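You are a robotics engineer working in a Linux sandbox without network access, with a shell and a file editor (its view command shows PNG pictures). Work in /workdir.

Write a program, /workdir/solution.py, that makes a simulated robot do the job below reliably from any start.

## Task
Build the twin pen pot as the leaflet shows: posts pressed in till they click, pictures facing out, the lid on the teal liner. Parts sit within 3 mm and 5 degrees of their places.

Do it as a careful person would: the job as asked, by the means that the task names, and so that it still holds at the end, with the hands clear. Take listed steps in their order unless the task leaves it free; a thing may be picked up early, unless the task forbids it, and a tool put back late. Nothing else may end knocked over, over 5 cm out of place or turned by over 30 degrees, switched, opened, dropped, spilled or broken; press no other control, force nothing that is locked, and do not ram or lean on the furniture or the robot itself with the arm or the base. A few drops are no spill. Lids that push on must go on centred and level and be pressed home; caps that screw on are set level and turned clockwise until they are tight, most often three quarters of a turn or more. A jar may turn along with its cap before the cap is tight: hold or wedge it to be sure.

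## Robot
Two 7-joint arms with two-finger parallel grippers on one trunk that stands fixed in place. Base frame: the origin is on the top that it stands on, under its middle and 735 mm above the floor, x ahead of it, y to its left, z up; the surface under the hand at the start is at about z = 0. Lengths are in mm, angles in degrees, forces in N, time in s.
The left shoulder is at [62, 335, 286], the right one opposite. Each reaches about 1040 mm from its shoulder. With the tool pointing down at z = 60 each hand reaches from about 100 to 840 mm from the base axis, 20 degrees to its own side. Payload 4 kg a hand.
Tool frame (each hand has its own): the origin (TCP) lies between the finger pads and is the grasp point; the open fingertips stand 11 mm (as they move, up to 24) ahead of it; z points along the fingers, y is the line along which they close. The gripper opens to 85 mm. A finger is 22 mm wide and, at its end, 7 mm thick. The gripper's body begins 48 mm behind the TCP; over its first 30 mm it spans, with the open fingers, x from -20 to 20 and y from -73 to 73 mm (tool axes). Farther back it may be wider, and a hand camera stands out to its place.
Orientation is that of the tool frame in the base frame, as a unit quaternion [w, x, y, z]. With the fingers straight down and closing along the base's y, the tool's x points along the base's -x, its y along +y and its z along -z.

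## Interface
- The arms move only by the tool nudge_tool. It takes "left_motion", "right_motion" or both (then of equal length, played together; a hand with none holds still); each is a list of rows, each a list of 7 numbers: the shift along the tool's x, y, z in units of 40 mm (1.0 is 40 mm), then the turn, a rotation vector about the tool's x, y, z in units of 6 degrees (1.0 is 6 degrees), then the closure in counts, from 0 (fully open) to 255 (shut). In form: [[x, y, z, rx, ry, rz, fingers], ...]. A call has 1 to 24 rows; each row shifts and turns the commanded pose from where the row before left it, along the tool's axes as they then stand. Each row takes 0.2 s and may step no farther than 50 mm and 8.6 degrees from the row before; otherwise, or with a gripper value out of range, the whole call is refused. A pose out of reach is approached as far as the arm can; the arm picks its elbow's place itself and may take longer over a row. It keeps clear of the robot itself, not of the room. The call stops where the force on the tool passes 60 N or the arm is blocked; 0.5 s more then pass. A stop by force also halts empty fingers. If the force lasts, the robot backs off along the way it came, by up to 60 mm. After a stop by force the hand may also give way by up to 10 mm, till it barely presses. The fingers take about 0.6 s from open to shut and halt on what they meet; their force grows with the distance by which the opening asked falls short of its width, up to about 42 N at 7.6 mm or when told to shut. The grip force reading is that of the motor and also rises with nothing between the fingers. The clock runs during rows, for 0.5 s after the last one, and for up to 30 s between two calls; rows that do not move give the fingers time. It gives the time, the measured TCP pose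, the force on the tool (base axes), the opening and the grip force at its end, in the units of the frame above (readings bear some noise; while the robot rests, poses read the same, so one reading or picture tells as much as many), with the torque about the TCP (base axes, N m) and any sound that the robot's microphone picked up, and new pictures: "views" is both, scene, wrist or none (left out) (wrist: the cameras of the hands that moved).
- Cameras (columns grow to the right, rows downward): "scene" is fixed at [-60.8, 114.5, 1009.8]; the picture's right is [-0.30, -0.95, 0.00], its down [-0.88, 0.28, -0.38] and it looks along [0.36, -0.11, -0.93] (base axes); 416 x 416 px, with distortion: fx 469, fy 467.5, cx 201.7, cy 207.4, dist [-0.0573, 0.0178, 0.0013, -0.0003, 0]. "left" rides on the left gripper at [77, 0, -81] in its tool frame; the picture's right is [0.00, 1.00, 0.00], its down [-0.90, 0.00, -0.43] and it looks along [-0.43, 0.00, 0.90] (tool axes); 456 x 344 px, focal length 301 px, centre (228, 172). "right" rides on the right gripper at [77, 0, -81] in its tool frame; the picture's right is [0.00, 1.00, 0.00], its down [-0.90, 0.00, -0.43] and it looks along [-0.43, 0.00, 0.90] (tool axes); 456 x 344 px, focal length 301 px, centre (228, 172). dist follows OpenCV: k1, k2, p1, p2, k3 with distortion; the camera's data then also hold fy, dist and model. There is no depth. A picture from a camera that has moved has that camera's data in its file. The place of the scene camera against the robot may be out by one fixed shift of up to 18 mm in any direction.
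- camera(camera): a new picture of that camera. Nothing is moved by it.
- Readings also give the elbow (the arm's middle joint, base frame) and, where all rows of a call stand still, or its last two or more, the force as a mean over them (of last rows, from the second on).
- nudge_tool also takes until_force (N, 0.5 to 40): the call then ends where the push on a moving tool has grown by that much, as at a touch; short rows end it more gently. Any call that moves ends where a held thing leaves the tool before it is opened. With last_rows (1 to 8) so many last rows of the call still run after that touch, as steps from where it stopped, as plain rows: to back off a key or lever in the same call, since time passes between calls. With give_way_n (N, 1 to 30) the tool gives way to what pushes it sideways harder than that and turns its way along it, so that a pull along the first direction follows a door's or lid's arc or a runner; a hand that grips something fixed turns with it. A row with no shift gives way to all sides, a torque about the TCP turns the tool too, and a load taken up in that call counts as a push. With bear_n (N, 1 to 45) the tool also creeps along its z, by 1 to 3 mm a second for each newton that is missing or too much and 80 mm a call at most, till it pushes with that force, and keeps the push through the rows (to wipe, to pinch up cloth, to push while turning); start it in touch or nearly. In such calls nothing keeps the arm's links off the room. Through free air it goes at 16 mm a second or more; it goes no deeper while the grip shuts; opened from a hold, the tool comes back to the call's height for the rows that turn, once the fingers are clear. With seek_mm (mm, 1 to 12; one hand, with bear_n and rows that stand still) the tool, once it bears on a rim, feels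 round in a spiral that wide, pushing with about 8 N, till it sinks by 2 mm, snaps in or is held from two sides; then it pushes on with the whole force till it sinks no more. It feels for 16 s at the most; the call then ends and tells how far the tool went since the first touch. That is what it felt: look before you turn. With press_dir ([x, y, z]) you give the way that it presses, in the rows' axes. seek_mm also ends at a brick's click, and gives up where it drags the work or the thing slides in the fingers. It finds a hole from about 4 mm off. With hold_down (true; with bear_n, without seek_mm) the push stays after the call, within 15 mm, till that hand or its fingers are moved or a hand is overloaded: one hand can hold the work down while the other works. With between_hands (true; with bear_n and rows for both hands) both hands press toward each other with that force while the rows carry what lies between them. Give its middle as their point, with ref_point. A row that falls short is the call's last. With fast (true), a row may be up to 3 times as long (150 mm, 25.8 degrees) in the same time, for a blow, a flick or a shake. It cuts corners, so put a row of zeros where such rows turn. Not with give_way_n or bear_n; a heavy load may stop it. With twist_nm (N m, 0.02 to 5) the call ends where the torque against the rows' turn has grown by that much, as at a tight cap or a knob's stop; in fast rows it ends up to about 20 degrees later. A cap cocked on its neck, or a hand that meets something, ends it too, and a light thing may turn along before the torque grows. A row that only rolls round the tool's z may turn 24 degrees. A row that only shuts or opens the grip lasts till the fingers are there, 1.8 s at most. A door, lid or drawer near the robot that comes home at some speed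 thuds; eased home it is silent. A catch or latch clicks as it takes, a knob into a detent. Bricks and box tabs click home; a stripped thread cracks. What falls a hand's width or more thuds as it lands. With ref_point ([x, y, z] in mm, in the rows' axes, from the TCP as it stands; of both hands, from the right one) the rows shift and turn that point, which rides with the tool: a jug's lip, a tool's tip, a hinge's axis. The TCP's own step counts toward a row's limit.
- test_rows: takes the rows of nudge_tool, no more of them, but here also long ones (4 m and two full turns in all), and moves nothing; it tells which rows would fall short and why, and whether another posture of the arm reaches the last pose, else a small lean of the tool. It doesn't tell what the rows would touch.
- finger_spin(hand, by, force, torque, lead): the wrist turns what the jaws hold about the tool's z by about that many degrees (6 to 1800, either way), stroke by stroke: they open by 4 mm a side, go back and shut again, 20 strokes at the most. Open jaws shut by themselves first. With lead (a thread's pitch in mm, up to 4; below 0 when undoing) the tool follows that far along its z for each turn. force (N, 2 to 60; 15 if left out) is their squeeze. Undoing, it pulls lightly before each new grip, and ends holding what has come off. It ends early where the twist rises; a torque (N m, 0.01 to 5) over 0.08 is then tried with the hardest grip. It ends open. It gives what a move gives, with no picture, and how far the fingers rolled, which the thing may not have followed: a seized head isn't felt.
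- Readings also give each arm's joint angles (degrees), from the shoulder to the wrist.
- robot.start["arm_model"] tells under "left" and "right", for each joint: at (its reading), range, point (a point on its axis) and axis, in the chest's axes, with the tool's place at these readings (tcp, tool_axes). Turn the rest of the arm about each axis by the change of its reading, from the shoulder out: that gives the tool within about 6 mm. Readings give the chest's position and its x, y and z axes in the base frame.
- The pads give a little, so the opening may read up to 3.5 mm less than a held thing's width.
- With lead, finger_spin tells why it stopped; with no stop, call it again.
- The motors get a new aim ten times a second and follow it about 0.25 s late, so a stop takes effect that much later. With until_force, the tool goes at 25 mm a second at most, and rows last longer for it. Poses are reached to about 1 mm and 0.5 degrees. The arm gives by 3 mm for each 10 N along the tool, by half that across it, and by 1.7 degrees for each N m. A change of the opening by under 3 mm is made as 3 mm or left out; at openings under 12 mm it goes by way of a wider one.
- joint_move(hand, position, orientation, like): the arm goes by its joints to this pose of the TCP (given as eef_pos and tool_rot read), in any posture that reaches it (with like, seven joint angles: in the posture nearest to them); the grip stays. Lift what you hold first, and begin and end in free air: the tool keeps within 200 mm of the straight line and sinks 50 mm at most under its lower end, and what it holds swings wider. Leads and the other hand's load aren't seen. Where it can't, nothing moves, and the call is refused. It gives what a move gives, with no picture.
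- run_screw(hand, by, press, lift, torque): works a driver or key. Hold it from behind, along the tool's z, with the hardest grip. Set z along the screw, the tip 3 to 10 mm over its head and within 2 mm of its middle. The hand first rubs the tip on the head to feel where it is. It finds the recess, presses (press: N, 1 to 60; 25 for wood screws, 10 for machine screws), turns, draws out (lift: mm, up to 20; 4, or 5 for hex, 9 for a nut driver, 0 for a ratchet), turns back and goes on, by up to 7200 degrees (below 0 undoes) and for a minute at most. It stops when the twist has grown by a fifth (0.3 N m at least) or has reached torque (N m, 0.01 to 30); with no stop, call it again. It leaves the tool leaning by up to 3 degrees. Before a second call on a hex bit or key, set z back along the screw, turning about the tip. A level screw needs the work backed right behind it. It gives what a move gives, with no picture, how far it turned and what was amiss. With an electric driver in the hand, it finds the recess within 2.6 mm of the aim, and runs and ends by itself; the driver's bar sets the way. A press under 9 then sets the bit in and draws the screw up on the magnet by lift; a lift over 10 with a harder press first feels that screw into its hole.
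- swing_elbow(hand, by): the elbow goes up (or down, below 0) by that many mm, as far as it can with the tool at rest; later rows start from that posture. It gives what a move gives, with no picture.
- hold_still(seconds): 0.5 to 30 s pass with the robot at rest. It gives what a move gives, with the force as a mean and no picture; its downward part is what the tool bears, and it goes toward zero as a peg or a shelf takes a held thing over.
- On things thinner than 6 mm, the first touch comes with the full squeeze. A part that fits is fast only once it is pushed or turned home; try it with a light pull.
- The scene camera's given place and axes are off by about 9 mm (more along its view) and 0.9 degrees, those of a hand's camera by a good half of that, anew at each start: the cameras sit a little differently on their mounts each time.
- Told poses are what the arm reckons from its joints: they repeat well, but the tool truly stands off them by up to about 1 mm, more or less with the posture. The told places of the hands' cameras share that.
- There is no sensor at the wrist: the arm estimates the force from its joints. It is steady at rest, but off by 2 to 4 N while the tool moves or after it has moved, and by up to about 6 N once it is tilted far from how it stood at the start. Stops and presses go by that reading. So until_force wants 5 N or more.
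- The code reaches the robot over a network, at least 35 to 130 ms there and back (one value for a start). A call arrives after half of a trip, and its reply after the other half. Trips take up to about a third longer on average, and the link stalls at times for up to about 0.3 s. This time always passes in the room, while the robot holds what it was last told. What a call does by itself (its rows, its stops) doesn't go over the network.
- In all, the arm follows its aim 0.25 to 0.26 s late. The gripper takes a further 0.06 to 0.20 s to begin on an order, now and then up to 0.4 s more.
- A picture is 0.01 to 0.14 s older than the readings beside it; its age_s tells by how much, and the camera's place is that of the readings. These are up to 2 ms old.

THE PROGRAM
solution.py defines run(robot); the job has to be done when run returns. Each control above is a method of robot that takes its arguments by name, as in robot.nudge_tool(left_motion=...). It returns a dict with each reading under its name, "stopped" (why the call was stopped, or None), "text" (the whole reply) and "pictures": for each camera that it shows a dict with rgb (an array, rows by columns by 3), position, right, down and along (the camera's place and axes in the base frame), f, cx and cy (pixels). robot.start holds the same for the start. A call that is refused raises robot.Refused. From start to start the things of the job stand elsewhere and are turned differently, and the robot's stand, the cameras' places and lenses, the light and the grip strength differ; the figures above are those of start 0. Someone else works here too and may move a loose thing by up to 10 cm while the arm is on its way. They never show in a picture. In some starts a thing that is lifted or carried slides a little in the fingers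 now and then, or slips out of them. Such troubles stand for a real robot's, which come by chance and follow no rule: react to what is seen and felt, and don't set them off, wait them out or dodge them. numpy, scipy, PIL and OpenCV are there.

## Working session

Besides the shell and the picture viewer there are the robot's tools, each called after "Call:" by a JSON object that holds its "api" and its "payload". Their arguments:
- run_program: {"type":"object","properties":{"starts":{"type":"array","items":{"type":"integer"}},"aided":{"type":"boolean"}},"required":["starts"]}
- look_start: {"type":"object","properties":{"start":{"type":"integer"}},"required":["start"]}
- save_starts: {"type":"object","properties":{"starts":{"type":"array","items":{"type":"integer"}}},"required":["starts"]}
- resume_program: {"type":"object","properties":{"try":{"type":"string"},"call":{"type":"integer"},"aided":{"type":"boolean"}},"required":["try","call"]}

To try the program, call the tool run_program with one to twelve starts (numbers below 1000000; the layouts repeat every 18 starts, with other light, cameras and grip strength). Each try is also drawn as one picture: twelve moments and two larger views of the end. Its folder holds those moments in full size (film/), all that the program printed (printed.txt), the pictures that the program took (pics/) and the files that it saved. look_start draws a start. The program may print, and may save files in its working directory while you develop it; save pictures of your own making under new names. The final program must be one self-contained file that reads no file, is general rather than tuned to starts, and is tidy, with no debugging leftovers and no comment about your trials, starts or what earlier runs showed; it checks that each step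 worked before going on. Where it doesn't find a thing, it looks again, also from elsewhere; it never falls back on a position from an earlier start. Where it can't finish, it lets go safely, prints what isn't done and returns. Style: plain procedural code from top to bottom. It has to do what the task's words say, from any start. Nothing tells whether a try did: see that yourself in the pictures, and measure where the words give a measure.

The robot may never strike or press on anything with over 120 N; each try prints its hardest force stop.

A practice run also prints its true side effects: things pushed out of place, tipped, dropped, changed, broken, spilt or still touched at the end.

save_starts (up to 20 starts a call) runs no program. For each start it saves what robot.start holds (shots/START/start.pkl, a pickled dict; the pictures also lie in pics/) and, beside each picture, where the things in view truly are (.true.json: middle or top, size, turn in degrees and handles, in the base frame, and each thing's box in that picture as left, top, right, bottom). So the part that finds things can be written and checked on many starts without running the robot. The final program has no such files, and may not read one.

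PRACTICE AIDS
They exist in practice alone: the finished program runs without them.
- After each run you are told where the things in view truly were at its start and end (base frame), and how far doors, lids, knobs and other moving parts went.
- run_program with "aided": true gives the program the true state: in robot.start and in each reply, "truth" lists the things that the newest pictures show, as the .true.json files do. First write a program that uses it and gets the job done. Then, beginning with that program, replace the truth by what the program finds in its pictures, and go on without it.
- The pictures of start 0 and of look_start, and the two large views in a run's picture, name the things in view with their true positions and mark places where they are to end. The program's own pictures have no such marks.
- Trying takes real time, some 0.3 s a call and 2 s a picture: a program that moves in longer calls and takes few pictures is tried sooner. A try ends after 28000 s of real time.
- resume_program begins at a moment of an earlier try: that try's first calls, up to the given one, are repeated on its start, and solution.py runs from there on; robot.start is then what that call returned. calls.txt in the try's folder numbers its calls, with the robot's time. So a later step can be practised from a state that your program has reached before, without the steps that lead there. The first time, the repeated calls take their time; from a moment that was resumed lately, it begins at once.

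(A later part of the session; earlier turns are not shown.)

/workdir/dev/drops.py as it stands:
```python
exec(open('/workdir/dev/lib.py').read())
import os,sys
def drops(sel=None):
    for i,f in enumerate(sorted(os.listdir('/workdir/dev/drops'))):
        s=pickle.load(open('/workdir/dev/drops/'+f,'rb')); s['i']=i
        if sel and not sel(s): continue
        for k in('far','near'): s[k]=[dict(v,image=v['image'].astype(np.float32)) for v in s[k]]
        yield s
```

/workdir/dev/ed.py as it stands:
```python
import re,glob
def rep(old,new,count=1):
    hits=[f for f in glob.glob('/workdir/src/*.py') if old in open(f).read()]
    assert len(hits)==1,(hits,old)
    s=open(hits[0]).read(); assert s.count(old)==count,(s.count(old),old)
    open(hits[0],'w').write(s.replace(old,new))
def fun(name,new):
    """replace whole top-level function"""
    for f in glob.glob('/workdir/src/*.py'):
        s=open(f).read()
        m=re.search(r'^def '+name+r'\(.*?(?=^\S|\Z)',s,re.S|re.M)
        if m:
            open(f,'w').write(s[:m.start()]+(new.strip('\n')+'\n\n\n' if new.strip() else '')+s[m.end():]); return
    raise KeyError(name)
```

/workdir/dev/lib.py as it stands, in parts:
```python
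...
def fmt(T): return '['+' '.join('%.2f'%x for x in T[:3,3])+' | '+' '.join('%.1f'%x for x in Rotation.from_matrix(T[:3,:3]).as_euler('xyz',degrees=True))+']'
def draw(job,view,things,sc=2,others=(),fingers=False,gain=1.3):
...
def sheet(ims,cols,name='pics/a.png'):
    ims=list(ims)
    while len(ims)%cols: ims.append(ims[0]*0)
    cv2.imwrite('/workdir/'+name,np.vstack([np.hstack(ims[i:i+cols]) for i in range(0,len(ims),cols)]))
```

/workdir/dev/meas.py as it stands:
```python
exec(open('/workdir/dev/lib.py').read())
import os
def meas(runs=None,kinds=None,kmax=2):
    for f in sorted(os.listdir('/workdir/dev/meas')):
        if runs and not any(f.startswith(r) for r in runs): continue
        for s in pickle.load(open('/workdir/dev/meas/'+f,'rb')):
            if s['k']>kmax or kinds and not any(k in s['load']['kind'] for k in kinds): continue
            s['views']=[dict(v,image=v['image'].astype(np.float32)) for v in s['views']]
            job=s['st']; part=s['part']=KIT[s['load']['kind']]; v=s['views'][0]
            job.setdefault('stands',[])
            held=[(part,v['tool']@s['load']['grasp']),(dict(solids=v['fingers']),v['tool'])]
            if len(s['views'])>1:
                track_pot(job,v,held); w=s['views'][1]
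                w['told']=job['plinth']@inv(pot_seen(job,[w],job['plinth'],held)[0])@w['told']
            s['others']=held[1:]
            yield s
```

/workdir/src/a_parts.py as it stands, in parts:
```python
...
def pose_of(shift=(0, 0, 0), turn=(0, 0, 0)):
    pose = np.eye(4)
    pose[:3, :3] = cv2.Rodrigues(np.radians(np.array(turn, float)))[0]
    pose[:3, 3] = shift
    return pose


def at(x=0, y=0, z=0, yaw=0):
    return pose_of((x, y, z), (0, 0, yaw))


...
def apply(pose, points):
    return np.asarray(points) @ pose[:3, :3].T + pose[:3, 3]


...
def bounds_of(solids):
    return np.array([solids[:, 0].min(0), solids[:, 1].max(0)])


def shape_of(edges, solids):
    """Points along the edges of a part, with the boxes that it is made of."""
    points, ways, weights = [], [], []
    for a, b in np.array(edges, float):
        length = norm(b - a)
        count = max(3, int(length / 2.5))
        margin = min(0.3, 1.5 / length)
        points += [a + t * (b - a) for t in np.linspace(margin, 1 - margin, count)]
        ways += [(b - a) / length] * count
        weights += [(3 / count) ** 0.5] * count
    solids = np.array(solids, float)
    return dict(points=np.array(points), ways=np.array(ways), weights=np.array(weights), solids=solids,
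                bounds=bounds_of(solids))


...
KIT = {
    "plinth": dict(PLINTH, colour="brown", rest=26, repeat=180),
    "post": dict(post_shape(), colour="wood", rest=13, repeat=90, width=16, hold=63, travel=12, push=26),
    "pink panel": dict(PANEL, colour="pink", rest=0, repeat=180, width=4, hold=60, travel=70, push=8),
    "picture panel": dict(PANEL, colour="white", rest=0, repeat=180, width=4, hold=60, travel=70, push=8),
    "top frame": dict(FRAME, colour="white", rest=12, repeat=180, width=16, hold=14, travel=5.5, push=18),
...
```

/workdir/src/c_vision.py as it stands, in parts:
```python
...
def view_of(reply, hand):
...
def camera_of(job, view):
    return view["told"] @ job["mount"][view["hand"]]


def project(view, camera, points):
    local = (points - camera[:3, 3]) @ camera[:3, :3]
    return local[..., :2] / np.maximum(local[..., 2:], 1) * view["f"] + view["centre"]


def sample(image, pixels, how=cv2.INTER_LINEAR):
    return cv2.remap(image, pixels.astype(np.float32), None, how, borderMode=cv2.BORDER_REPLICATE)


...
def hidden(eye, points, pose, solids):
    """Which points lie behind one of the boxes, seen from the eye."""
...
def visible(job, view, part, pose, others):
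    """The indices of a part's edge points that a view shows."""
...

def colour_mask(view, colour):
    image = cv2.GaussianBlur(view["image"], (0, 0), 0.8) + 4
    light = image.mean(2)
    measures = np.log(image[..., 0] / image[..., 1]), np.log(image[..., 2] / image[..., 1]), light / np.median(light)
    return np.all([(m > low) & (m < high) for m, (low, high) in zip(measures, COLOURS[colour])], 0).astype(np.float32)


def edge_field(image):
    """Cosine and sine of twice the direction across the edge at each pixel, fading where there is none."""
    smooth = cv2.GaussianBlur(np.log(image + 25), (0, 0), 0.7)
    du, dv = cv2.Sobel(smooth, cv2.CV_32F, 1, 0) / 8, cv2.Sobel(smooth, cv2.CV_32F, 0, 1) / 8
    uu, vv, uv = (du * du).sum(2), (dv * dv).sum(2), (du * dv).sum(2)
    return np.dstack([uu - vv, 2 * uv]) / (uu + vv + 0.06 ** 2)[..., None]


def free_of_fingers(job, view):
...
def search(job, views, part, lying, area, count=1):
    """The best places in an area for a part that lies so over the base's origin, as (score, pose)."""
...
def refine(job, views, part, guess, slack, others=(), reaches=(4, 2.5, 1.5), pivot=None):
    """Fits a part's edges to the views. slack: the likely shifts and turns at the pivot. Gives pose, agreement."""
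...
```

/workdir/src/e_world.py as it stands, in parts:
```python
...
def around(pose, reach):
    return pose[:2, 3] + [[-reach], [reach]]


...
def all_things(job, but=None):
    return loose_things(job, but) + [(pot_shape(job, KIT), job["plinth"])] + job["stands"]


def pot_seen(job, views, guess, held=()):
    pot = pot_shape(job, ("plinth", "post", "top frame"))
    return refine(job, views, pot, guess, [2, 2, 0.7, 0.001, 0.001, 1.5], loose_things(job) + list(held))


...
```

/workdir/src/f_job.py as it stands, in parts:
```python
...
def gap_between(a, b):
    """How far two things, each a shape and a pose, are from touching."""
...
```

View /workdir/pics/a.png

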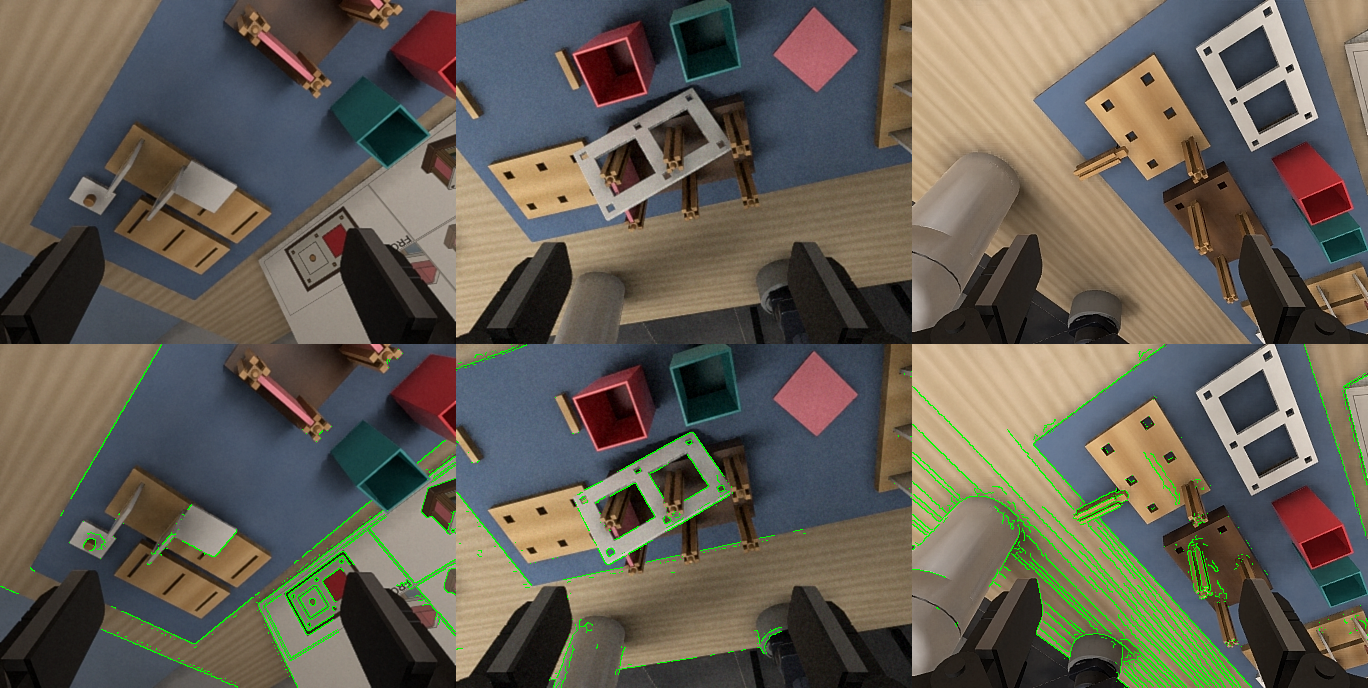

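```bash
cd /workdir && cat > /tmp/fs.py <<'EOF'
def direction_bins(along):
    return np.round(np.arctan2(along[..., 1], along[..., 0]) * (12 / np.pi)).astype(int) % 12

def strange_edges(job, view, colour):
    """For each of twelve directions, how far each pixel is from an edge of that colour that no known thing explains."""
    camera, things = camera_of(job, view), all_things(job)
    smooth = cv2.GaussianBlur(np.log(view["image"] + 25), (0, 0), 0.8)
    edges = cv2.Canny(((smooth - 3.2) * 100).astype(np.uint8), 20, 45, L2gradient=True) > 0
    edges &= cv2.dilate(colour_mask(view, colour), np.ones((5, 5))) * free_of_fingers(job, view) > 0
    field = edge_field(view["image"])
    angle = np.arctan2(-field[..., 1], -field[..., 0])
    known = np.zeros((12, *edges.shape), np.uint8)
    for part, pose in things:
        keep = visible(job, view, part, pose, things)
        pixels = project(view, camera, apply(pose, part["points"][keep]))
        along = project(view, camera, apply(pose, (part["points"] + part["ways"])[keep])) - pixels
        u, v = np.round(pixels).astype(int).T
        known[direction_bins(along), v, u] = 1
    maps = []
    for k in range(12):
        explained = cv2.dilate(known[np.arange(k - 1, k + 2) % 12].max(0), np.ones((5, 5)))
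        mine = edges & (np.cos(angle - k * np.pi / 6) > 0.8) & (explained == 0)
        maps.append(cv2.distanceTransform((~mine).astype(np.uint8), cv2.DIST_L2, 3))
    return np.array(maps)

def pixel_at(view, pixels):
    u, v = np.moveaxis(np.clip(pixels + 0.5, 0, np.array(view["image"].shape[1::-1]) - 1).astype(int), -1, 0)
    return v, u

def swarm(job, views, part, spot, reach, N=30000, dbg=None):
    rng = np.random.default_rng(0)
    middle = part["bounds"].mean(0)
    size = norm(part["bounds"][1] - middle)
    maps = [strange_edges(job, view, part["colour"]) for view in views]
    masks = [cv2.GaussianBlur(colour_mask(view, part["colour"]), (0, 0), 2) for view in views]
    cameras = [camera_of(job, view) for view in views]
    sides = np.array([rng.choice(np.flatnonzero(~hidden(middle + eye, part["points"], at(), part["solids"])), 48)
             for eye in itertools.product((-300, 300), repeat=3)])
    sides = np.array([k[np.linspace(0,len(k)-1,48).astype(int)] for eye in itertools.product((-300, 300), repeat=3) for k in [np.flatnonzero(~hidden(middle + eye, part["points"], at(), part["solids"]))]])
    solids = part["solids"]
    volume = np.prod(solids[:, 1] - solids[:, 0], axis=1)
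    inside = rng.uniform(*rng.choice(solids, 16, p=volume / volume.sum()).transpose(1, 0, 2)) - middle

    def score(places, turns, blur):
        axes = turns.as_matrix().transpose(0, 2, 1)
        shares = []
        for view, camera, distances, mask in zip(views, cameras, maps, masks):
            shown = sides[(turns.inv().apply(camera[:3, 3] - places) > 0) @ [4, 2, 1]]
            points = (part["points"][shown] - middle) @ axes + places[:, None]
            pixels = project(view, camera, points)
            along = project(view, camera, points + part["ways"][shown] @ axes) - pixels
            near = 1 / (1 + (distances[direction_bins(along), *pixel_at(view, pixels)] / blur) ** 2)
            filled = mask[pixel_at(view, project(view, camera, inside @ axes + places[:, None]))]
            shares.append(np.sqrt(near.mean(1) * (0.4 + 0.6 * filled.mean(1))))
        return np.mean(shares, 0) ** 2

    places = rng.uniform(np.r_[spot[:2] - reach, job["mat"] - 8], np.r_[spot[:2] + reach, job["skyline"] + 30], (200000, 3))
    odds = np.prod([0.03 + np.exp(-np.sort(distances, 0)[4] / (0.3 * size))[pixel_at(view, project(view, camera, places))]
                    for view, camera, distances in zip(views, cameras, maps)], 0)
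    places = rng.choice(places, N, p=odds / odds.sum())
    turns = Rotation.from_euler("zxz", np.c_[rng.integers(4, size=N) * 90, rng.integers(3, size=N) * 90, rng.uniform(0, 360, N)]
                                + rng.normal(0, 30, (N, 3)) * rng.integers(2, size=(N, 1)), degrees=True)
    for blur, count, brood in ((7, 300, 16), (6, 200, 16), (5, 120, 20), (4, 80, 25), (3, 50, 30), (2.5, 40, 30), (2, 30, 30), (1.5, 20, 40), (1.5, 8, 1)):
        scores = score(places, turns, blur)
        order = np.argsort(-scores)
        cells = np.unique(np.round(places[order] / 7), axis=0, return_index=True)[1]
        best = np.repeat(order[np.sort(cells)[:count]], brood)
        noise = rng.normal(0, 0.7 * blur, (len(best), 6)) * np.resize(np.linspace(0, 1, brood) ** 0.5, (len(best), 1))
        places, turns = places[best] + noise[:, :3], Rotation.from_rotvec(noise[:, 3:] * 1.6 / size) * turns[best]
    return [(s,pose_of(place, turn) @ at(*-middle)) for s, place, turn in zip(scores[best],places, turns.as_rotvec(degrees=True))]
EOF
cat > /tmp/t.py <<'EOF'
exec(open('/workdir/dev/drops.py').read()); exec(open('/tmp/fs.py').read())
for s in drops(lambda s:s['i']%2==int(sys.argv[1])):
    part=KIT[s['kind']]; t=time.time(); r=swarm(s['st'],s['far'],part,s['spot'],220); t=time.time()-t
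    C=[apply(p,part['bounds'].mean(0)) for _,p in r]; T=s['T'][0] if s['T'] else dict(centre=np.zeros(3),tilt=0)
    tilt=np.degrees(np.arccos(r[0][1][2,2]))
    print('%2d %-14s %.1fs score %.2f'%(s['i'],s['kind'],t,r[0][0]),C[0].round(),'tilt %.0f/%d'%(tilt,T['tilt']),'err',np.array([norm(c-T['centre']) for c in C]).round().astype(int),flush=True)
EOF
export OMP_NUM_THREADS=1; (python3 /tmp/t.py 0 > /tmp/o0 & python3 /tmp/t.py 1 > /tmp/o1; wait); sort -n /tmp/o0 /tmp/o1
```

```text
 0 picture panel  2.1s score 0.33 [ 563. -152.   37.] tilt 111/90 err [202 203 223 195 196 225 220 194]
 1 teal liner     2.1s score 0.58 [396.  59.  52.] tilt 2/0 err [2 1 1 1 2 2 2 1]
 2 top frame      1.9s score 0.60 [415. 217.  19.] tilt 174/11 err [1 3 2 5 3 3 5 5]
 3 picture panel  1.6s score 0.35 [409. 285.  17.] tilt 107/90 err [219 219 220 209 218 218 218 215]
 4 red liner      1.9s score 0.32 [319. 132.  77.] tilt 6/0 err [ 5  5  4  5 10  4  9  9]
 5 post           1.8s score 0.43 [311. 220.  74.] tilt 2/0 err [8 6 7 4 8 3 8 2]
 6 lid            1.5s score 0.77 [292. -72.  13.] tilt 173/0 err [ 9  7 11 11 10  1 12 12]
 7 teal liner     1.4s score 0.72 [385. -34.  33.] tilt 91/90 err [2 2 3 4 8 3 3 6]
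 8 pink panel     1.8s score 0.59 [404.  58.  10.] tilt 90/90 err [1 1 2 2 2 7 3 7]
 9 pink panel     1.8s score 0.73 [270. -91.  15.] tilt 81/84 err [2 2 4 4 7 4 7 8]
10 teal liner     1.9s score 0.67 [482.  47.  32.] tilt 91/90 err [1 1 2 2 3 3 2 3]
11 top frame      1.7s score 0.65 [434. 259.  24.] tilt 178/0 err [ 1  1  5  3  5  3  8 17]
12 picture panel  1.9s score 0.61 [359. -51.  12.] tilt 88/90 err [1 1 2 2 2 2 2 3]
13 picture panel  2.0s score 0.41 [271. 218.  32.] tilt 81/98 err [ 2  1  8  8  8  6  9 11]
14 top frame      1.9s score 0.64 [438. 258.  24.] tilt 1/0 err [1 2 2 2 2 2 2 2]
15 picture panel  1.9s score 0.42 [561. -27.  41.] tilt 27/90 err [173 199 177 199 172 177 177 176]
16 lid            1.5s score 0.67 [ 259. -237.   10.] tilt 168/0 err [11  8 20 18  8  1 11 11]
17 red liner      1.8s score 0.52 [381. 117.  33.] tilt 89/90 err [1 1 2 2 2 7 3 4]
18 post           1.8s score 0.47 [280. 235.  71.] tilt 179/0 err [17  0 16  3  4  7  6  7]
19 pink panel     1.7s score 0.45 [322.  13.  39.] tilt 157/23 err [ 2  3  5  4  3  4  4 10]
20 red liner      1.9s score 0.64 [334. 128.  78.] tilt 179/0 err [1 2 6 2 2 4 2 4]
21 teal liner     1.9s score 0.62 [458.  51.  32.] tilt 88/90 err [2 3 2 3 2 3 4 8]
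22 top frame      1.7s score 0.58 [407. 176.  20.] tilt 170/169 err [ 2  4  6  5  5  5  4 10]
23 pink panel     2.2s score 0.77 [381. -64.  11.] tilt 89/90 err [1 1 2 3 3 2 3 2]
24 top frame      1.9s score 0.50 [343. 121.  73.] tilt 130/51 err [3 3 3 4 6 6 6 7]
25 pink panel     1.7s score 0.67 [377. -67.  12.] tilt 91/6 err [210 210 211 211 213 211 211 214]
26 red liner      2.3s score 0.55 [308.  56. 113.] tilt 91/90 err [2 2 5 2 5 3 4 7]
27 lid            1.8s score 0.71 [ 254. -246.   14.] tilt 176/0 err [ 8  3  9 11 12 11  3 11]
28 post           2.3s score 0.60 [298. 155.  80.] tilt 1/0 err [345 345 344 347 347 345 344 347]
29 post           2.2s score 0.68 [222. 270.  20.] tilt 102/100 err [1 2 3 3 3 7 6 8]
30 red liner      1.7s score 0.62 [115. 157.  23.] tilt 90/90 err [2 1 2 2 3 3 3 3]
31 lid            1.7s score 0.54 [297. -17.   3.] tilt 143/0 err [20 18 20  2 18 18 20 20]
32 teal liner     1.9s score 0.67 [405. 150.  40.] tilt 102/78 err [3 3 3 5 6 6 6 3]
33 picture panel  2.5s score 0.31 [560. -14.  23.] tilt 110/90 err [206 194 204 199 197 198 193 197]
34 picture panel  2.5s score 0.27 [570. 104.  88.] tilt 113/9 err [242 245 244 244 246 239 240 240]
35 red liner      2.3s score 0.64 [410. 102.  34.] tilt 92/90 err [2 2 3 2 2 2 3 3]
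36 lid            2.2s score 0.77 [ 252. -261.   14.] tilt 178/0 err [ 7  1 11  4  6  9 11 11]
37 top frame      1.9s score 0.74 [358. 194.  71.] tilt 137/44 err [3 3 6 6 6 6 5 4]
```

```bash
cd /workdir && ls /tmp/fs.py /tmp/t.py && cat > /tmp/v.py <<'EOF'
exec(open('/workdir/dev/drops.py').read()); exec(open('/tmp/fs.py').read())
ims=[]
for s in drops(lambda s:s['i'] in (0,3,15,33,34)):
  for v in s['far'][:4]:
    m=strange_edges(s['st'],v,KIT[s['kind']]['colour']); c=tuple(project(v,camera_of(s['st'],v),np.array(s['T'][0]['centre'])).round())
    im=np.clip(v['image'][:,:,::-1]*1.2,0,255).astype(np.uint8); ims.append(cv2.getRectSubPix(im,(111,111),c)); im[colour_mask(v,'white')>0,2]=255; im[m.min(0)==0]=(0,255,0); ims.append(cv2.getRectSubPix(im,(111,111),c))
sheet(ims,8)
EOF
python3 /tmp/v.py
```

```text
/tmp/fs.py
/tmp/t.py
```

View /workdir/pics/a.png

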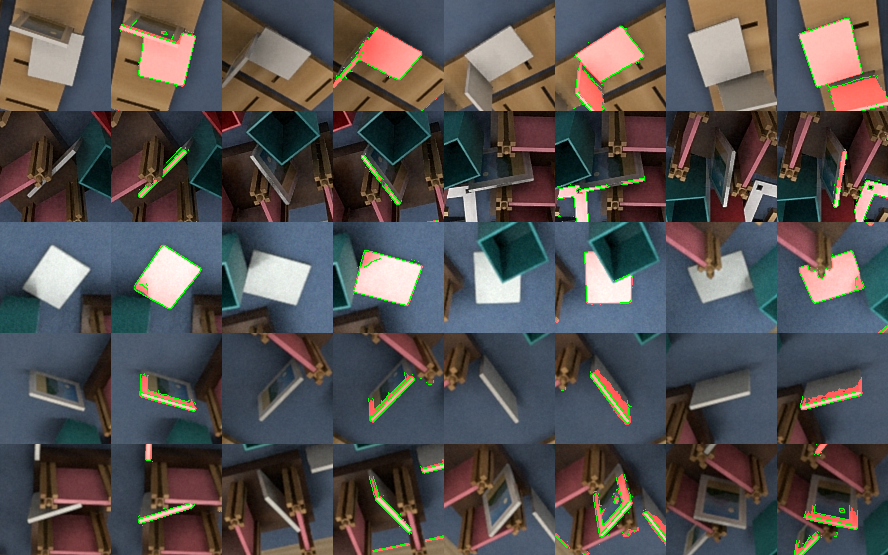

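```bash
cd /workdir && cat > /tmp/e.py <<'EOF'
exec(open('/workdir/dev/ed.py').read())
rep('''def colour_mask(view, colour):''','''def colour_mask(view, colour, gain=1):''')
rep('''    measures = np.log(image[..., 0] / image[..., 1]), np.log(image[..., 2] / image[..., 1]), light / np.median(light)
''','''    red, green, blue = np.log(image).transpose(2, 0, 1)
    measures = red - green, blue - green, gain * light / np.median(light)
''')
# gap_between / clearance belong with the world model
import re
s=open('src/f_job.py').read()
m=re.search(r'^def gap_between.*?(?=^def plan_grasp)',s,re.S|re.M); g=m.group(0)
open('src/f_job.py','w').write(s.replace(g,''))
rep('def pot_seen(',g+'def pot_seen(')
EOF
python3 /tmp/e.py
git init -q . 2>/dev/null; printf 'runs\nshots\npics\nstart0\ndev/meas\ndev/drops\n*.pkl\n' > .gitignore; git add -A >/dev/null 2>&1; git -c user.name=x -c user.email=x@x commit -qm base
git mv src/f_job.py src/g_job.py
cat > src/f_stray.py <<'EOF'

# ---------------------------------------------------------------- finding a part that lies anyhow

def direction_bins(along):
    return np.round(np.arctan2(along[..., 1], along[..., 0]) * (12 / np.pi)).astype(int) % 12


def cells_of(view, pixels):
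    """The rows and columns of the nearest pixels within the picture."""
    cells = np.clip(pixels[..., ::-1] + 0.5, 0, np.array(view["image"].shape[:2]) - 1).astype(int)
    return cells[..., 0], cells[..., 1]


def strange_edges(job, view, mask):
    """For twelve directions, how far each pixel is from an edge at the mask that no known thing explains."""
    camera, things = camera_of(job, view), all_things(job)
    smooth = cv2.GaussianBlur(np.log(view["image"] + 25), (0, 0), 0.8)
    edges = cv2.Canny(((smooth - 3.2) * 100).astype(np.uint8), 20, 45, L2gradient=True)
    edges = edges * cv2.dilate(mask, np.ones((5, 5))) * free_of_fingers(job, view) > 0
    field = edge_field(view["image"])
    angle = np.arctan2(-field[..., 1], -field[..., 0])
    known = np.zeros((12, *edges.shape), np.uint8)
    for part, pose in things:
        keep = visible(job, view, part, pose, things)
        pixels = project(view, camera, apply(pose, part["points"][keep]))
        along = project(view, camera, apply(pose, (part["points"] + part["ways"])[keep])) - pixels
        known[(direction_bins(along), *cells_of(view, pixels))] = 1
    distances = []
    for k in range(12):
        explained = cv2.dilate(known[np.arange(k - 1, k + 2) % 12].max(0), np.ones((5, 5)))
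        strange = edges & (np.cos(angle - k * np.pi / 6) > 0.8) & (explained == 0)
        distances.append(cv2.distanceTransform((~strange).astype(np.uint8), cv2.DIST_L2, 3))
    return np.array(distances)


def likeness(job, clues, part, facing, places, turns, blur):
    """How well a part, with its middle at each of these places, fits the strange edges and its colour."""
    axes = turns.as_matrix().transpose(0, 2, 1)
    core = 0.75 * (part["points"][::len(part["points"]) // 16] - part["middle"]) @ axes + places[:, None]
    shares = []
    for view, mask, distances in clues:
        camera = camera_of(job, view)
        shown = facing[(turns.inv().apply(camera[:3, 3] - places) > 0) @ [4, 2, 1]]
        points = (part["points"][shown] - part["middle"]) @ axes + places[:, None]
        pixels = project(view, camera, points)
        along = project(view, camera, points + part["ways"][shown] @ axes) - pixels
        near = 1 / (1 + (distances[(direction_bins(along), *cells_of(view, pixels))] / blur) ** 2)
        shares.append(near.mean(1) * (0.5 + 0.5 * mask[cells_of(view, project(view, camera, core))].mean(1)))
    return np.mean(np.sqrt(shares), 0)


def stray_guesses(job, views, part, area):
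    """A few rough poses for a part in an area, bred from many random ones."""
    random, count = np.random.default_rng(0), 40000
    size = norm(part["bounds"][1] - part["middle"])
    masks = [colour_mask(view, part["colour"], 2) for view in views]
    clues = [(view, mask, strange_edges(job, view, mask)) for view, mask in zip(views, masks)]
    facing = [np.flatnonzero(~hidden(eye, part["points"], at(), part["solids"]))
              for eye in itertools.product((-300, 300), repeat=3)]
    facing = np.array([shown[np.linspace(0, len(shown) - 1, 48).astype(int)] for shown in facing])
    space = np.c_[area, (job["mat"] - 8, job["skyline"] + 45)]
    places = random.uniform(*space, (5 * count, 3))
    odds = np.prod([0.03 + np.exp(-np.sort(distances, 0)[4] / (0.3 * size))
                    [cells_of(view, project(view, camera_of(job, view), places))] for view, _, distances in clues], 0)
    places = random.choice(places, count, p=odds / odds.sum())
    square = np.c_[random.integers(4, size=(count, 2)) * 90, random.uniform(0, 360, count)]
    turns = Rotation.from_euler("zxz", square + random.normal(0, [[0, 0, 0], [30, 30, 0]] * (count // 2)), degrees=True)
    for blur in (7, 6, 5, 4, 3, 2.5, 2, 1.5, 1.2):
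        order = np.argsort(-likeness(job, clues, part, facing, places, turns, blur))
        leaders = order[np.sort(np.unique(np.round(places[order] / 7), axis=0, return_index=True)[1])]
        guesses = [pose_of(places[k], turns[k].as_rotvec(degrees=True)) @ at(*-part["middle"]) for k in leaders[:4]]
        brood = np.repeat(leaders[:int(8 * blur ** 2)], 24)
        noise = random.normal(0, 0.7 * blur, (len(brood), 6)) * np.resize(np.linspace(0, 1, 24) ** 0.5, (len(brood), 1))
        places, turns = places[brood] + noise[:, :3], Rotation.from_rotvec(noise[:, 3:] * 1.6 / size) * turns[brood]
    return guesses


def turned(part, pose, turn):
    """The pose of a part turned about its middle."""
    return pose @ pose_of(part["middle"], turn) @ at(*-part["middle"])


def find_stray(job, views, part, area):
    """The likeliest pose of a part that isn't among the known things, and how well the views agree with it."""
    things, fits = all_things(job), []
    for guess in stray_guesses(job, views, part, area):
        for pose in (guess, turned(part, guess, (0, 180, 0))):
            pose, share = refine(job, views, part, pose, [3, 3, 3, 5, 5, 5], things, pivot=pose @ at(*part["middle"]))
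            overlap = max(-1 - min(gap_between((part, pose), thing) for thing in things),
                          job["mat"] - 1 - apply(pose, part["solids"].reshape(-1, 3))[:, 2].min(), 0)
            fits.append((share + 0.04 * pose[2, 2] - 0.02 * overlap, pose, share))
    return max(fits, key=lambda fit: fit[0])[1:]

EOF
cat > /tmp/e.py <<'EOF'
exec(open('/workdir/dev/ed.py').read())
rep('''    solids = np.array(solids, float)
    return dict(points=np.array(points), ways=np.array(ways), weights=np.array(weights), solids=solids,
                bounds=bounds_of(solids))''','''    points, weights, solids = np.array(points), np.array(weights), np.array(solids, float)
    return dict(points=points, ways=np.array(ways), weights=weights, solids=solids, bounds=bounds_of(solids),
                middle=points[weights == weights.min()].mean(0))''')
EOF
python3 /tmp/e.py
cat > dev/t_stray.py <<'EOF'
exec(open('/workdir/dev/drops.py').read())
out={}
for s in drops(lambda s:s['i']%2==int(sys.argv[1])):
    part=KIT[s['kind']]; t=time.time(); job=s['st']
    area=np.clip(around(at(*s['spot']),220),(60,-440),(530,440))
    p,sh=find_stray(job,s['far'],part,area); t=time.time()-t
    T=s['T'][0] if s['T'] else dict(centre=np.zeros(3),tilt=0)
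    d=lambda p:'tilt %3.0f/%3d err %5.1f'%(np.degrees(np.arccos(p[2,2])),T['tilt'],norm(apply(p,part['bounds'].mean(0))-T['centre']))
    msg='%2d %-14s %.1fs far %.2f '%(s['i'],s['kind'],t,sh)+d(p)
    if s['near']:
        p,sh=find_stray(job,s['near'],part,around(p@at(*part['middle']),30)); msg+=' | near %.2f '%sh+d(p)
    print(msg,fmt(p),flush=True); out[s['i']]=p
pickle.dump(out,open('/tmp/stray%s.pkl'%sys.argv[1],'wb'))
EOF
export OMP_NUM_THREADS=1; (python3 dev/t_stray.py 0 > /tmp/o0 & python3 dev/t_stray.py 1 > /tmp/o1; wait); sort -n /tmp/o0 /tmp/o1
```

```text
 0 picture panel  4.5s far 0.87 tilt  89/ 90 err   1.0 | near 0.93 tilt  90/ 90 err   1.5 [397.68 -151.40 22.19 | -89.9 0.0 93.8]
 1 teal liner     5.0s far 0.74 tilt   0/  0 err   1.1 | near 0.88 tilt   0/  0 err   0.6 [395.54 59.79 8.99 | -0.1 -0.1 -65.1]
 2 top frame      4.9s far 0.96 tilt  11/ 11 err   1.5 | near 0.99 tilt  11/ 11 err   1.7 [415.95 217.09 15.73 | -0.1 -10.8 2.9]
 3 picture panel  3.6s far 0.69 tilt 125/ 90 err 231.5 | near 0.58 tilt  77/ 90 err 193.2 [418.02 220.84 6.47 | -76.5 -9.8 4.8]
 4 red liner      4.4s far 0.95 tilt   0/  0 err   1.6 | near 0.96 tilt   0/  0 err   1.5 [314.17 130.89 34.03 | 0.0 -0.2 161.6]
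 5 post           4.5s far 0.92 tilt   0/  0 err   1.4 | near 0.93 tilt   0/  0 err   1.4 [310.83 219.86 33.17 | 0.1 -0.0 1.0]
 6 lid            3.2s far 0.99 tilt   0/  0 err   1.2 | near 0.96 tilt   1/  0 err   1.2 [291.12 -71.42 15.62 | -0.6 0.2 1.5]
 7 teal liner     3.5s far 0.85 tilt  90/ 90 err   1.5 | near 0.89 tilt  90/ 90 err   1.4 [353.19 -64.95 31.54 | -90.0 -0.0 -45.0]
 8 pink panel     3.9s far 0.93 tilt  90/ 90 err   0.9 | near 0.94 tilt  89/ 90 err   0.8 [405.93 92.17 9.61 | -88.9 -0.2 176.5]
 9 pink panel     4.0s far 0.91 tilt  85/ 84 err   0.5 | near 0.92 tilt  85/ 84 err   0.3 [294.66 -68.04 13.84 | 84.8 -6.0 -45.8]
10 teal liner     4.5s far 0.96 tilt  90/ 90 err   0.5 | near 0.89 tilt  90/ 90 err   0.8 [525.64 46.73 32.00 | 90.3 0.2 -90.9]
11 top frame      5.2s far 0.98 tilt   0/  0 err   0.6 | near 0.98 tilt   0/  0 err   0.9 [433.76 258.77 21.27 | -0.0 -0.1 -0.8]
12 picture panel  4.1s far 0.93 tilt  89/ 90 err   0.3 | near 0.91 tilt  89/ 90 err   0.3 [374.11 -19.91 10.43 | -89.5 -0.2 154.0]
13 picture panel  4.3s far 0.80 tilt  82/ 98 err   2.0 | near 0.83 tilt  81/ 98 err   1.4 [287.43 247.75 26.65 | -81.2 4.2 152.3]
14 top frame      4.9s far 0.91 tilt   0/  0 err   1.2 | near 0.95 tilt   0/  0 err   0.9 [438.37 257.49 21.33 | -0.0 0.4 -179.9]
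15 picture panel  3.9s far 0.89 tilt  89/ 90 err   2.2 | near 0.90 tilt  89/ 90 err   1.7 [371.86 -31.09 11.00 | 88.5 0.0 146.8]
16 lid            3.5s far 0.95 tilt   1/  0 err   2.1 | near 0.93 tilt   0/  0 err   2.3 [259.72 -235.78 17.19 | 0.1 0.0 -91.3]
17 red liner      4.4s far 0.89 tilt  89/ 90 err   1.6 | near 0.88 tilt  90/ 90 err   1.4 [380.92 161.89 32.85 | -59.0 -89.4 149.2]
18 post           4.3s far 0.96 tilt   0/  0 err   1.6 | near 0.94 tilt   0/  0 err   1.4 [280.35 233.11 21.30 | 0.2 -0.0 3.2]
19 pink panel     4.0s far 0.93 tilt  23/ 23 err   1.2 | near 0.95 tilt  23/ 23 err   1.0 [318.90 -0.41 9.20 | -23.1 -0.1 -11.2]
20 red liner      4.1s far 0.96 tilt   0/  0 err   0.4 | near 0.99 tilt   0/  0 err   0.8 [334.57 127.97 34.27 | 0.3 -0.1 -87.5]
21 teal liner     3.7s far 0.95 tilt  90/ 90 err   1.1 | near 0.88 tilt  89/ 90 err   1.5 [413.87 59.19 30.40 | -11.0 -89.1 -179.5]
22 top frame      3.8s far 0.86 tilt  11/169 err   2.8 | near 0.92 tilt  11/169 err   2.1 [407.06 176.19 15.65 | -0.0 -10.8 5.2]
23 pink panel     4.2s far 0.91 tilt  90/ 90 err   1.2 | near 0.93 tilt  90/ 90 err   0.7 [353.34 -86.97 10.16 | -89.6 -0.1 -51.0]
24 top frame      4.2s far 0.93 tilt  51/ 51 err   2.5 | near 0.96 tilt  51/ 51 err   2.3 [340.58 121.77 69.56 | -30.0 -43.5 -151.1]
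25 pink panel     3.4s far 0.92 tilt  90/  6 err 210.8 | near 0.97 tilt  90/  6 err 211.1 [403.62 -44.37 10.02 | -90.4 -0.3 128.9]
26 red liner      4.3s far 0.82 tilt  91/ 90 err   2.0 | near 0.92 tilt  90/ 90 err   2.3 [308.06 11.71 113.59 | 90.6 44.1 -179.7]
27 lid            3.2s far 0.98 tilt   2/  0 err   2.2 | near 0.96 tilt   1/  0 err   2.6 [254.44 -246.37 16.28 | 0.5 0.6 11.5]
28 post           4.2s far 0.93 tilt   0/  0 err 344.5 [297.87 154.50 46.44 | 0.0 -0.0 -90.4]
29 post           4.0s far 0.94 tilt   0/100 err 150.2 | near 0.95 tilt   0/100 err 150.3 [298.15 154.74 46.85 | 0.0 -0.0 179.1]
30 red liner      3.1s far 0.98 tilt  90/ 90 err   1.4 | near 0.91 tilt  91/ 90 err   1.0 [85.69 125.43 23.23 | -91.0 -0.1 -41.8]
31 lid            3.0s far 0.98 tilt   1/  0 err   1.3 | near 0.97 tilt   1/  0 err   0.9 [303.42 -14.81 15.76 | 0.9 0.2 90.5]
32 teal liner     3.3s far 0.92 tilt  81/ 78 err   1.2 | near 0.93 tilt 101/ 78 err   0.8 [382.46 184.57 51.12 | 147.6 76.5 90.3]
33 picture panel  4.0s far 0.97 tilt  90/ 90 err   0.9 | near 0.94 tilt  90/ 90 err   0.6 [355.60 -56.96 35.96 | 73.0 -88.8 -162.4]
34 picture panel  4.0s far 0.95 tilt  90/  9 err  87.2 | near 0.92 tilt  90/  9 err  87.0 [355.67 12.07 36.20 | -130.8 -89.7 -138.7]
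35 red liner      4.1s far 0.97 tilt  89/ 90 err   1.8 | near 0.87 tilt  89/ 90 err   1.5 [433.77 139.32 32.14 | 19.3 -88.9 38.4]
36 lid            3.8s far 0.97 tilt   2/  0 err   1.9 | near 0.98 tilt   1/  0 err   1.4 [253.09 -260.48 17.02 | -0.7 -0.3 -98.7]
37 top frame      3.8s far 0.97 tilt  44/ 44 err   1.9 | near 0.99 tilt  44/ 44 err   1.5 [356.64 193.18 66.87 | -41.7 13.9 -22.3]bash: git: command not found
bash: git: command not found
```

```bash
cd /workdir && rm -f .gitignore && mv src/f_job.py src/g_job.py && cat > /tmp/v.py <<'EOF'
exec(open('/workdir/dev/drops.py').read())
P={**pickle.load(open('/tmp/stray0.pkl','rb')),**pickle.load(open('/tmp/stray1.pkl','rb'))}
ims=[]
for s in drops(lambda s:'liner' in s['kind'] and s['T'][0]['tilt']>10):
  part=KIT[s['kind']]; job=s['st']; p=P[s['i']]; q=turned(part,p,(0,180,0)); th=all_things(job)
  print(s['i'],[round(refine(job,V,part,x,[1,1,1,2,2,2],th)[1],2) for V in (s['far'],s['near']) for x in (p,q)])
  if s['i'] not in (32,26,7,30): continue
  for v in (s['near']+s['far'])[:6]:
    c=tuple(2*project(v,camera_of(s['st'],v),np.array(s['T'][0]['centre'])).round())
    im=draw(job,v,[(part,p)],2,th); ims.append(cv2.getRectSubPix(im,(221,221),c))
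sheet(ims,6)
EOF
python3 /tmp/v.py
```

```text
7 [np.float64(0.85), np.float64(0.84), np.float64(0.88), np.float64(0.85)]
10 [np.float64(0.96), np.float64(0.93), np.float64(0.89), np.float64(0.85)]
17 [np.float64(0.88), np.float64(0.87), np.float64(0.88), np.float64(0.85)]
21 [np.float64(0.92), np.float64(0.95), np.float64(0.9), np.float64(0.85)]
26 [np.float64(0.82), np.float64(0.81), np.float64(0.88), np.float64(0.89)]
30 [np.float64(0.98), np.float64(0.94), np.float64(0.9), np.float64(0.87)]
32 [np.float64(0.9), np.float64(0.9), np.float64(0.93), np.float64(0.91)]
35 [np.float64(0.96), np.float64(0.9), np.float64(0.87), np.float64(0.87)]
```

View /workdir/pics/a.png

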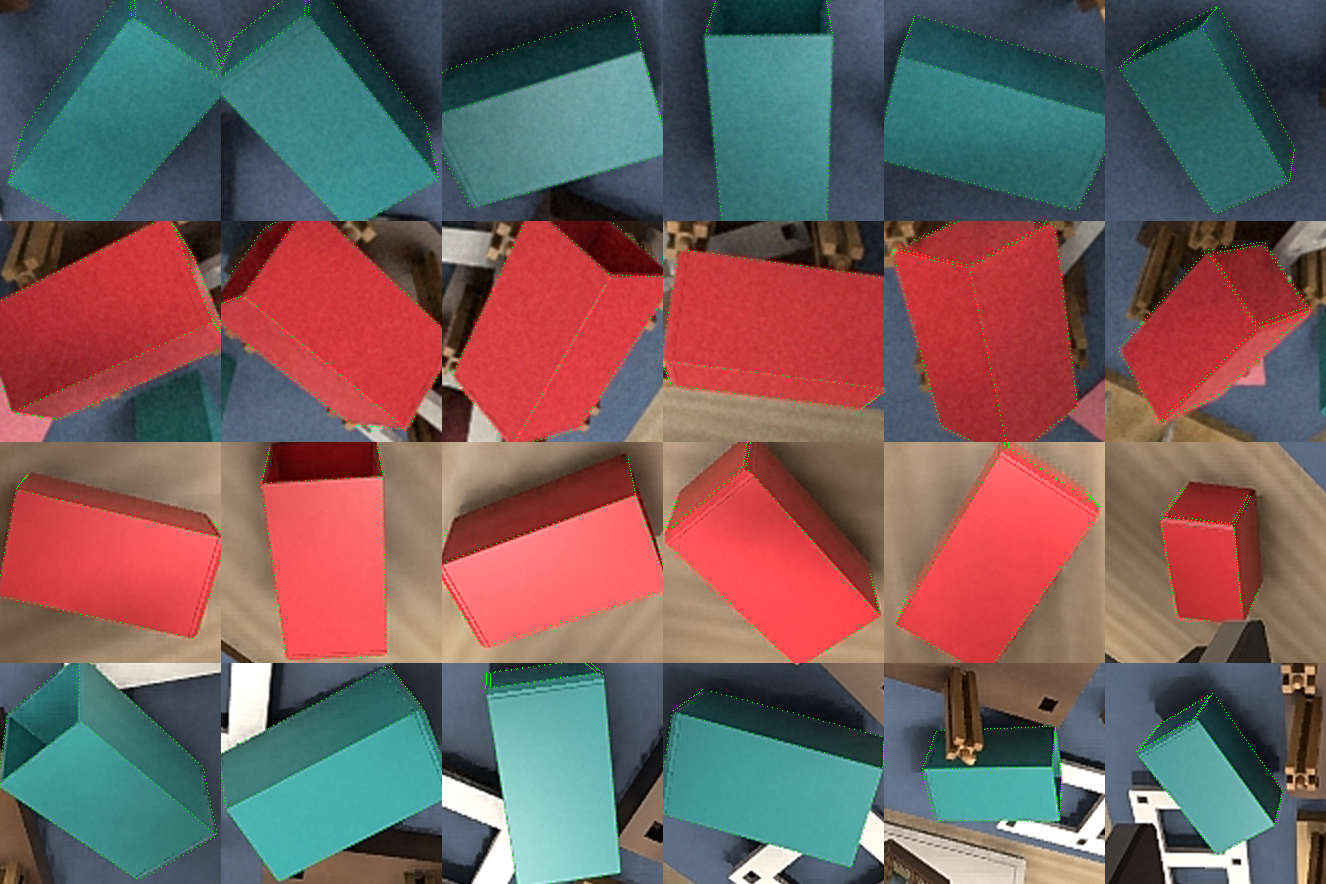

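```bash
cd /workdir && cat > /tmp/v.py <<'EOF'
exec(open('/workdir/dev/drops.py').read())
P={**pickle.load(open('/tmp/stray0.pkl','rb')),**pickle.load(open('/tmp/stray1.pkl','rb'))}
ims=[]
for s in drops(lambda s:'liner' in s['kind'] and s['T'][0]['tilt']>10):
  part=KIT[s['kind']]; job=s['st']; p=P[s['i']]; q=turned(part,p,(0,180,0)); th=all_things(job)
  for x in (p,q):
    V=s['near']+s['far']
    def cosv(v):
        d=camera_of(job,v)[:3,3]-apply(x,(0,0,88)); return d@x[:3,2]/norm(d)
    for v in sorted(V,key=cosv)[-3:][::-1]:
        g=np.dstack(np.meshgrid(np.arange(-27,27,.5),np.arange(-27,27,.5),[88]))
        im=sample(v['image'],project(v,camera_of(job,v),apply(x,g)))
        im=np.ascontiguousarray(np.clip(im[:,:,::-1]*1.7,0,255).astype(np.uint8)); cv2.putText(im,'%.2f'%cosv(v),(0,10),0,.35,(255,255,255)); ims.append(im)
sheet(ims,6)
EOF
python3 /tmp/v.py
```

```text
(no output)
```

View /workdir/pics/a.png

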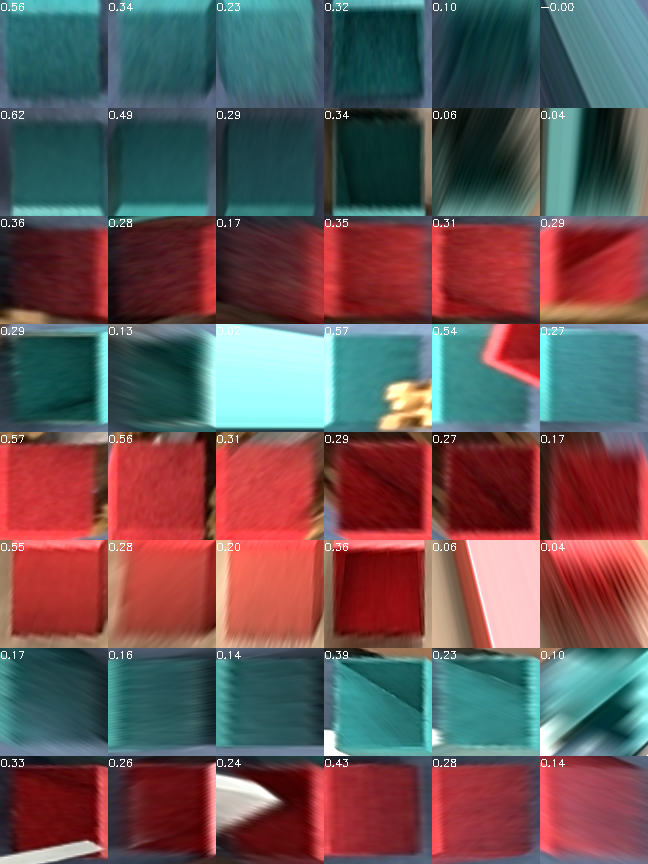

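```bash
cd /workdir
cat > /tmp/v.py <<'EOF'
exec(open('/workdir/dev/lib.py').read())
ims=[]
for run in ['012_start2','012_start3','012_start5','012_start6','013_start11']:
    D=pickle.load(open(f'runs/{run}/log.pkl','rb')); log=D['log']; first=False
    for name,n,st,a in D['calls']:
        if name=='fit_part': first=True
        if name=='sight' and a[1]=='picture panel' and first:
            first=False
            r=log[n-1][2]; v=view_of(r,list(r['pictures'])[0]); pose=a[2]; cam=camera_of(st,v)
            y=2*np.sign(apply(inv(pose),cam[:3,3])[1])
            g=np.stack(np.meshgrid(np.arange(-30,30,.75),[y],np.arange(72,-3,-.75)),-1)[0].transpose(1,0,2)
            im=sample(v['image'],project(v,cam,apply(pose,g))); ims.append(np.clip(im[:,:,::-1]*1.5,0,255).astype(np.uint8))
P={**pickle.load(open('/tmp/stray0.pkl','rb')),**pickle.load(open('/tmp/stray1.pkl','rb'))}
exec(open('/workdir/dev/drops.py').read())
for s in drops(lambda s:s['i'] in (12,13,33)):
    for v in (s['near']+s['far'])[:7]:
        pose=P[s['i']]; cam=camera_of(s['st'],v); y=2*np.sign(apply(inv(pose),cam[:3,3])[1])
        g=np.stack(np.meshgrid(np.arange(-30,30,.75),[y],np.arange(72,-3,-.75)),-1)[0].transpose(1,0,2)
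        im=sample(v['image'],project(v,cam,apply(pose,g))); ims.append(np.clip(im[:,:,::-1]*1.5,0,255).astype(np.uint8))
sheet(ims,12)
EOF
python3 /tmp/v.py
```

```text
(no output)
```

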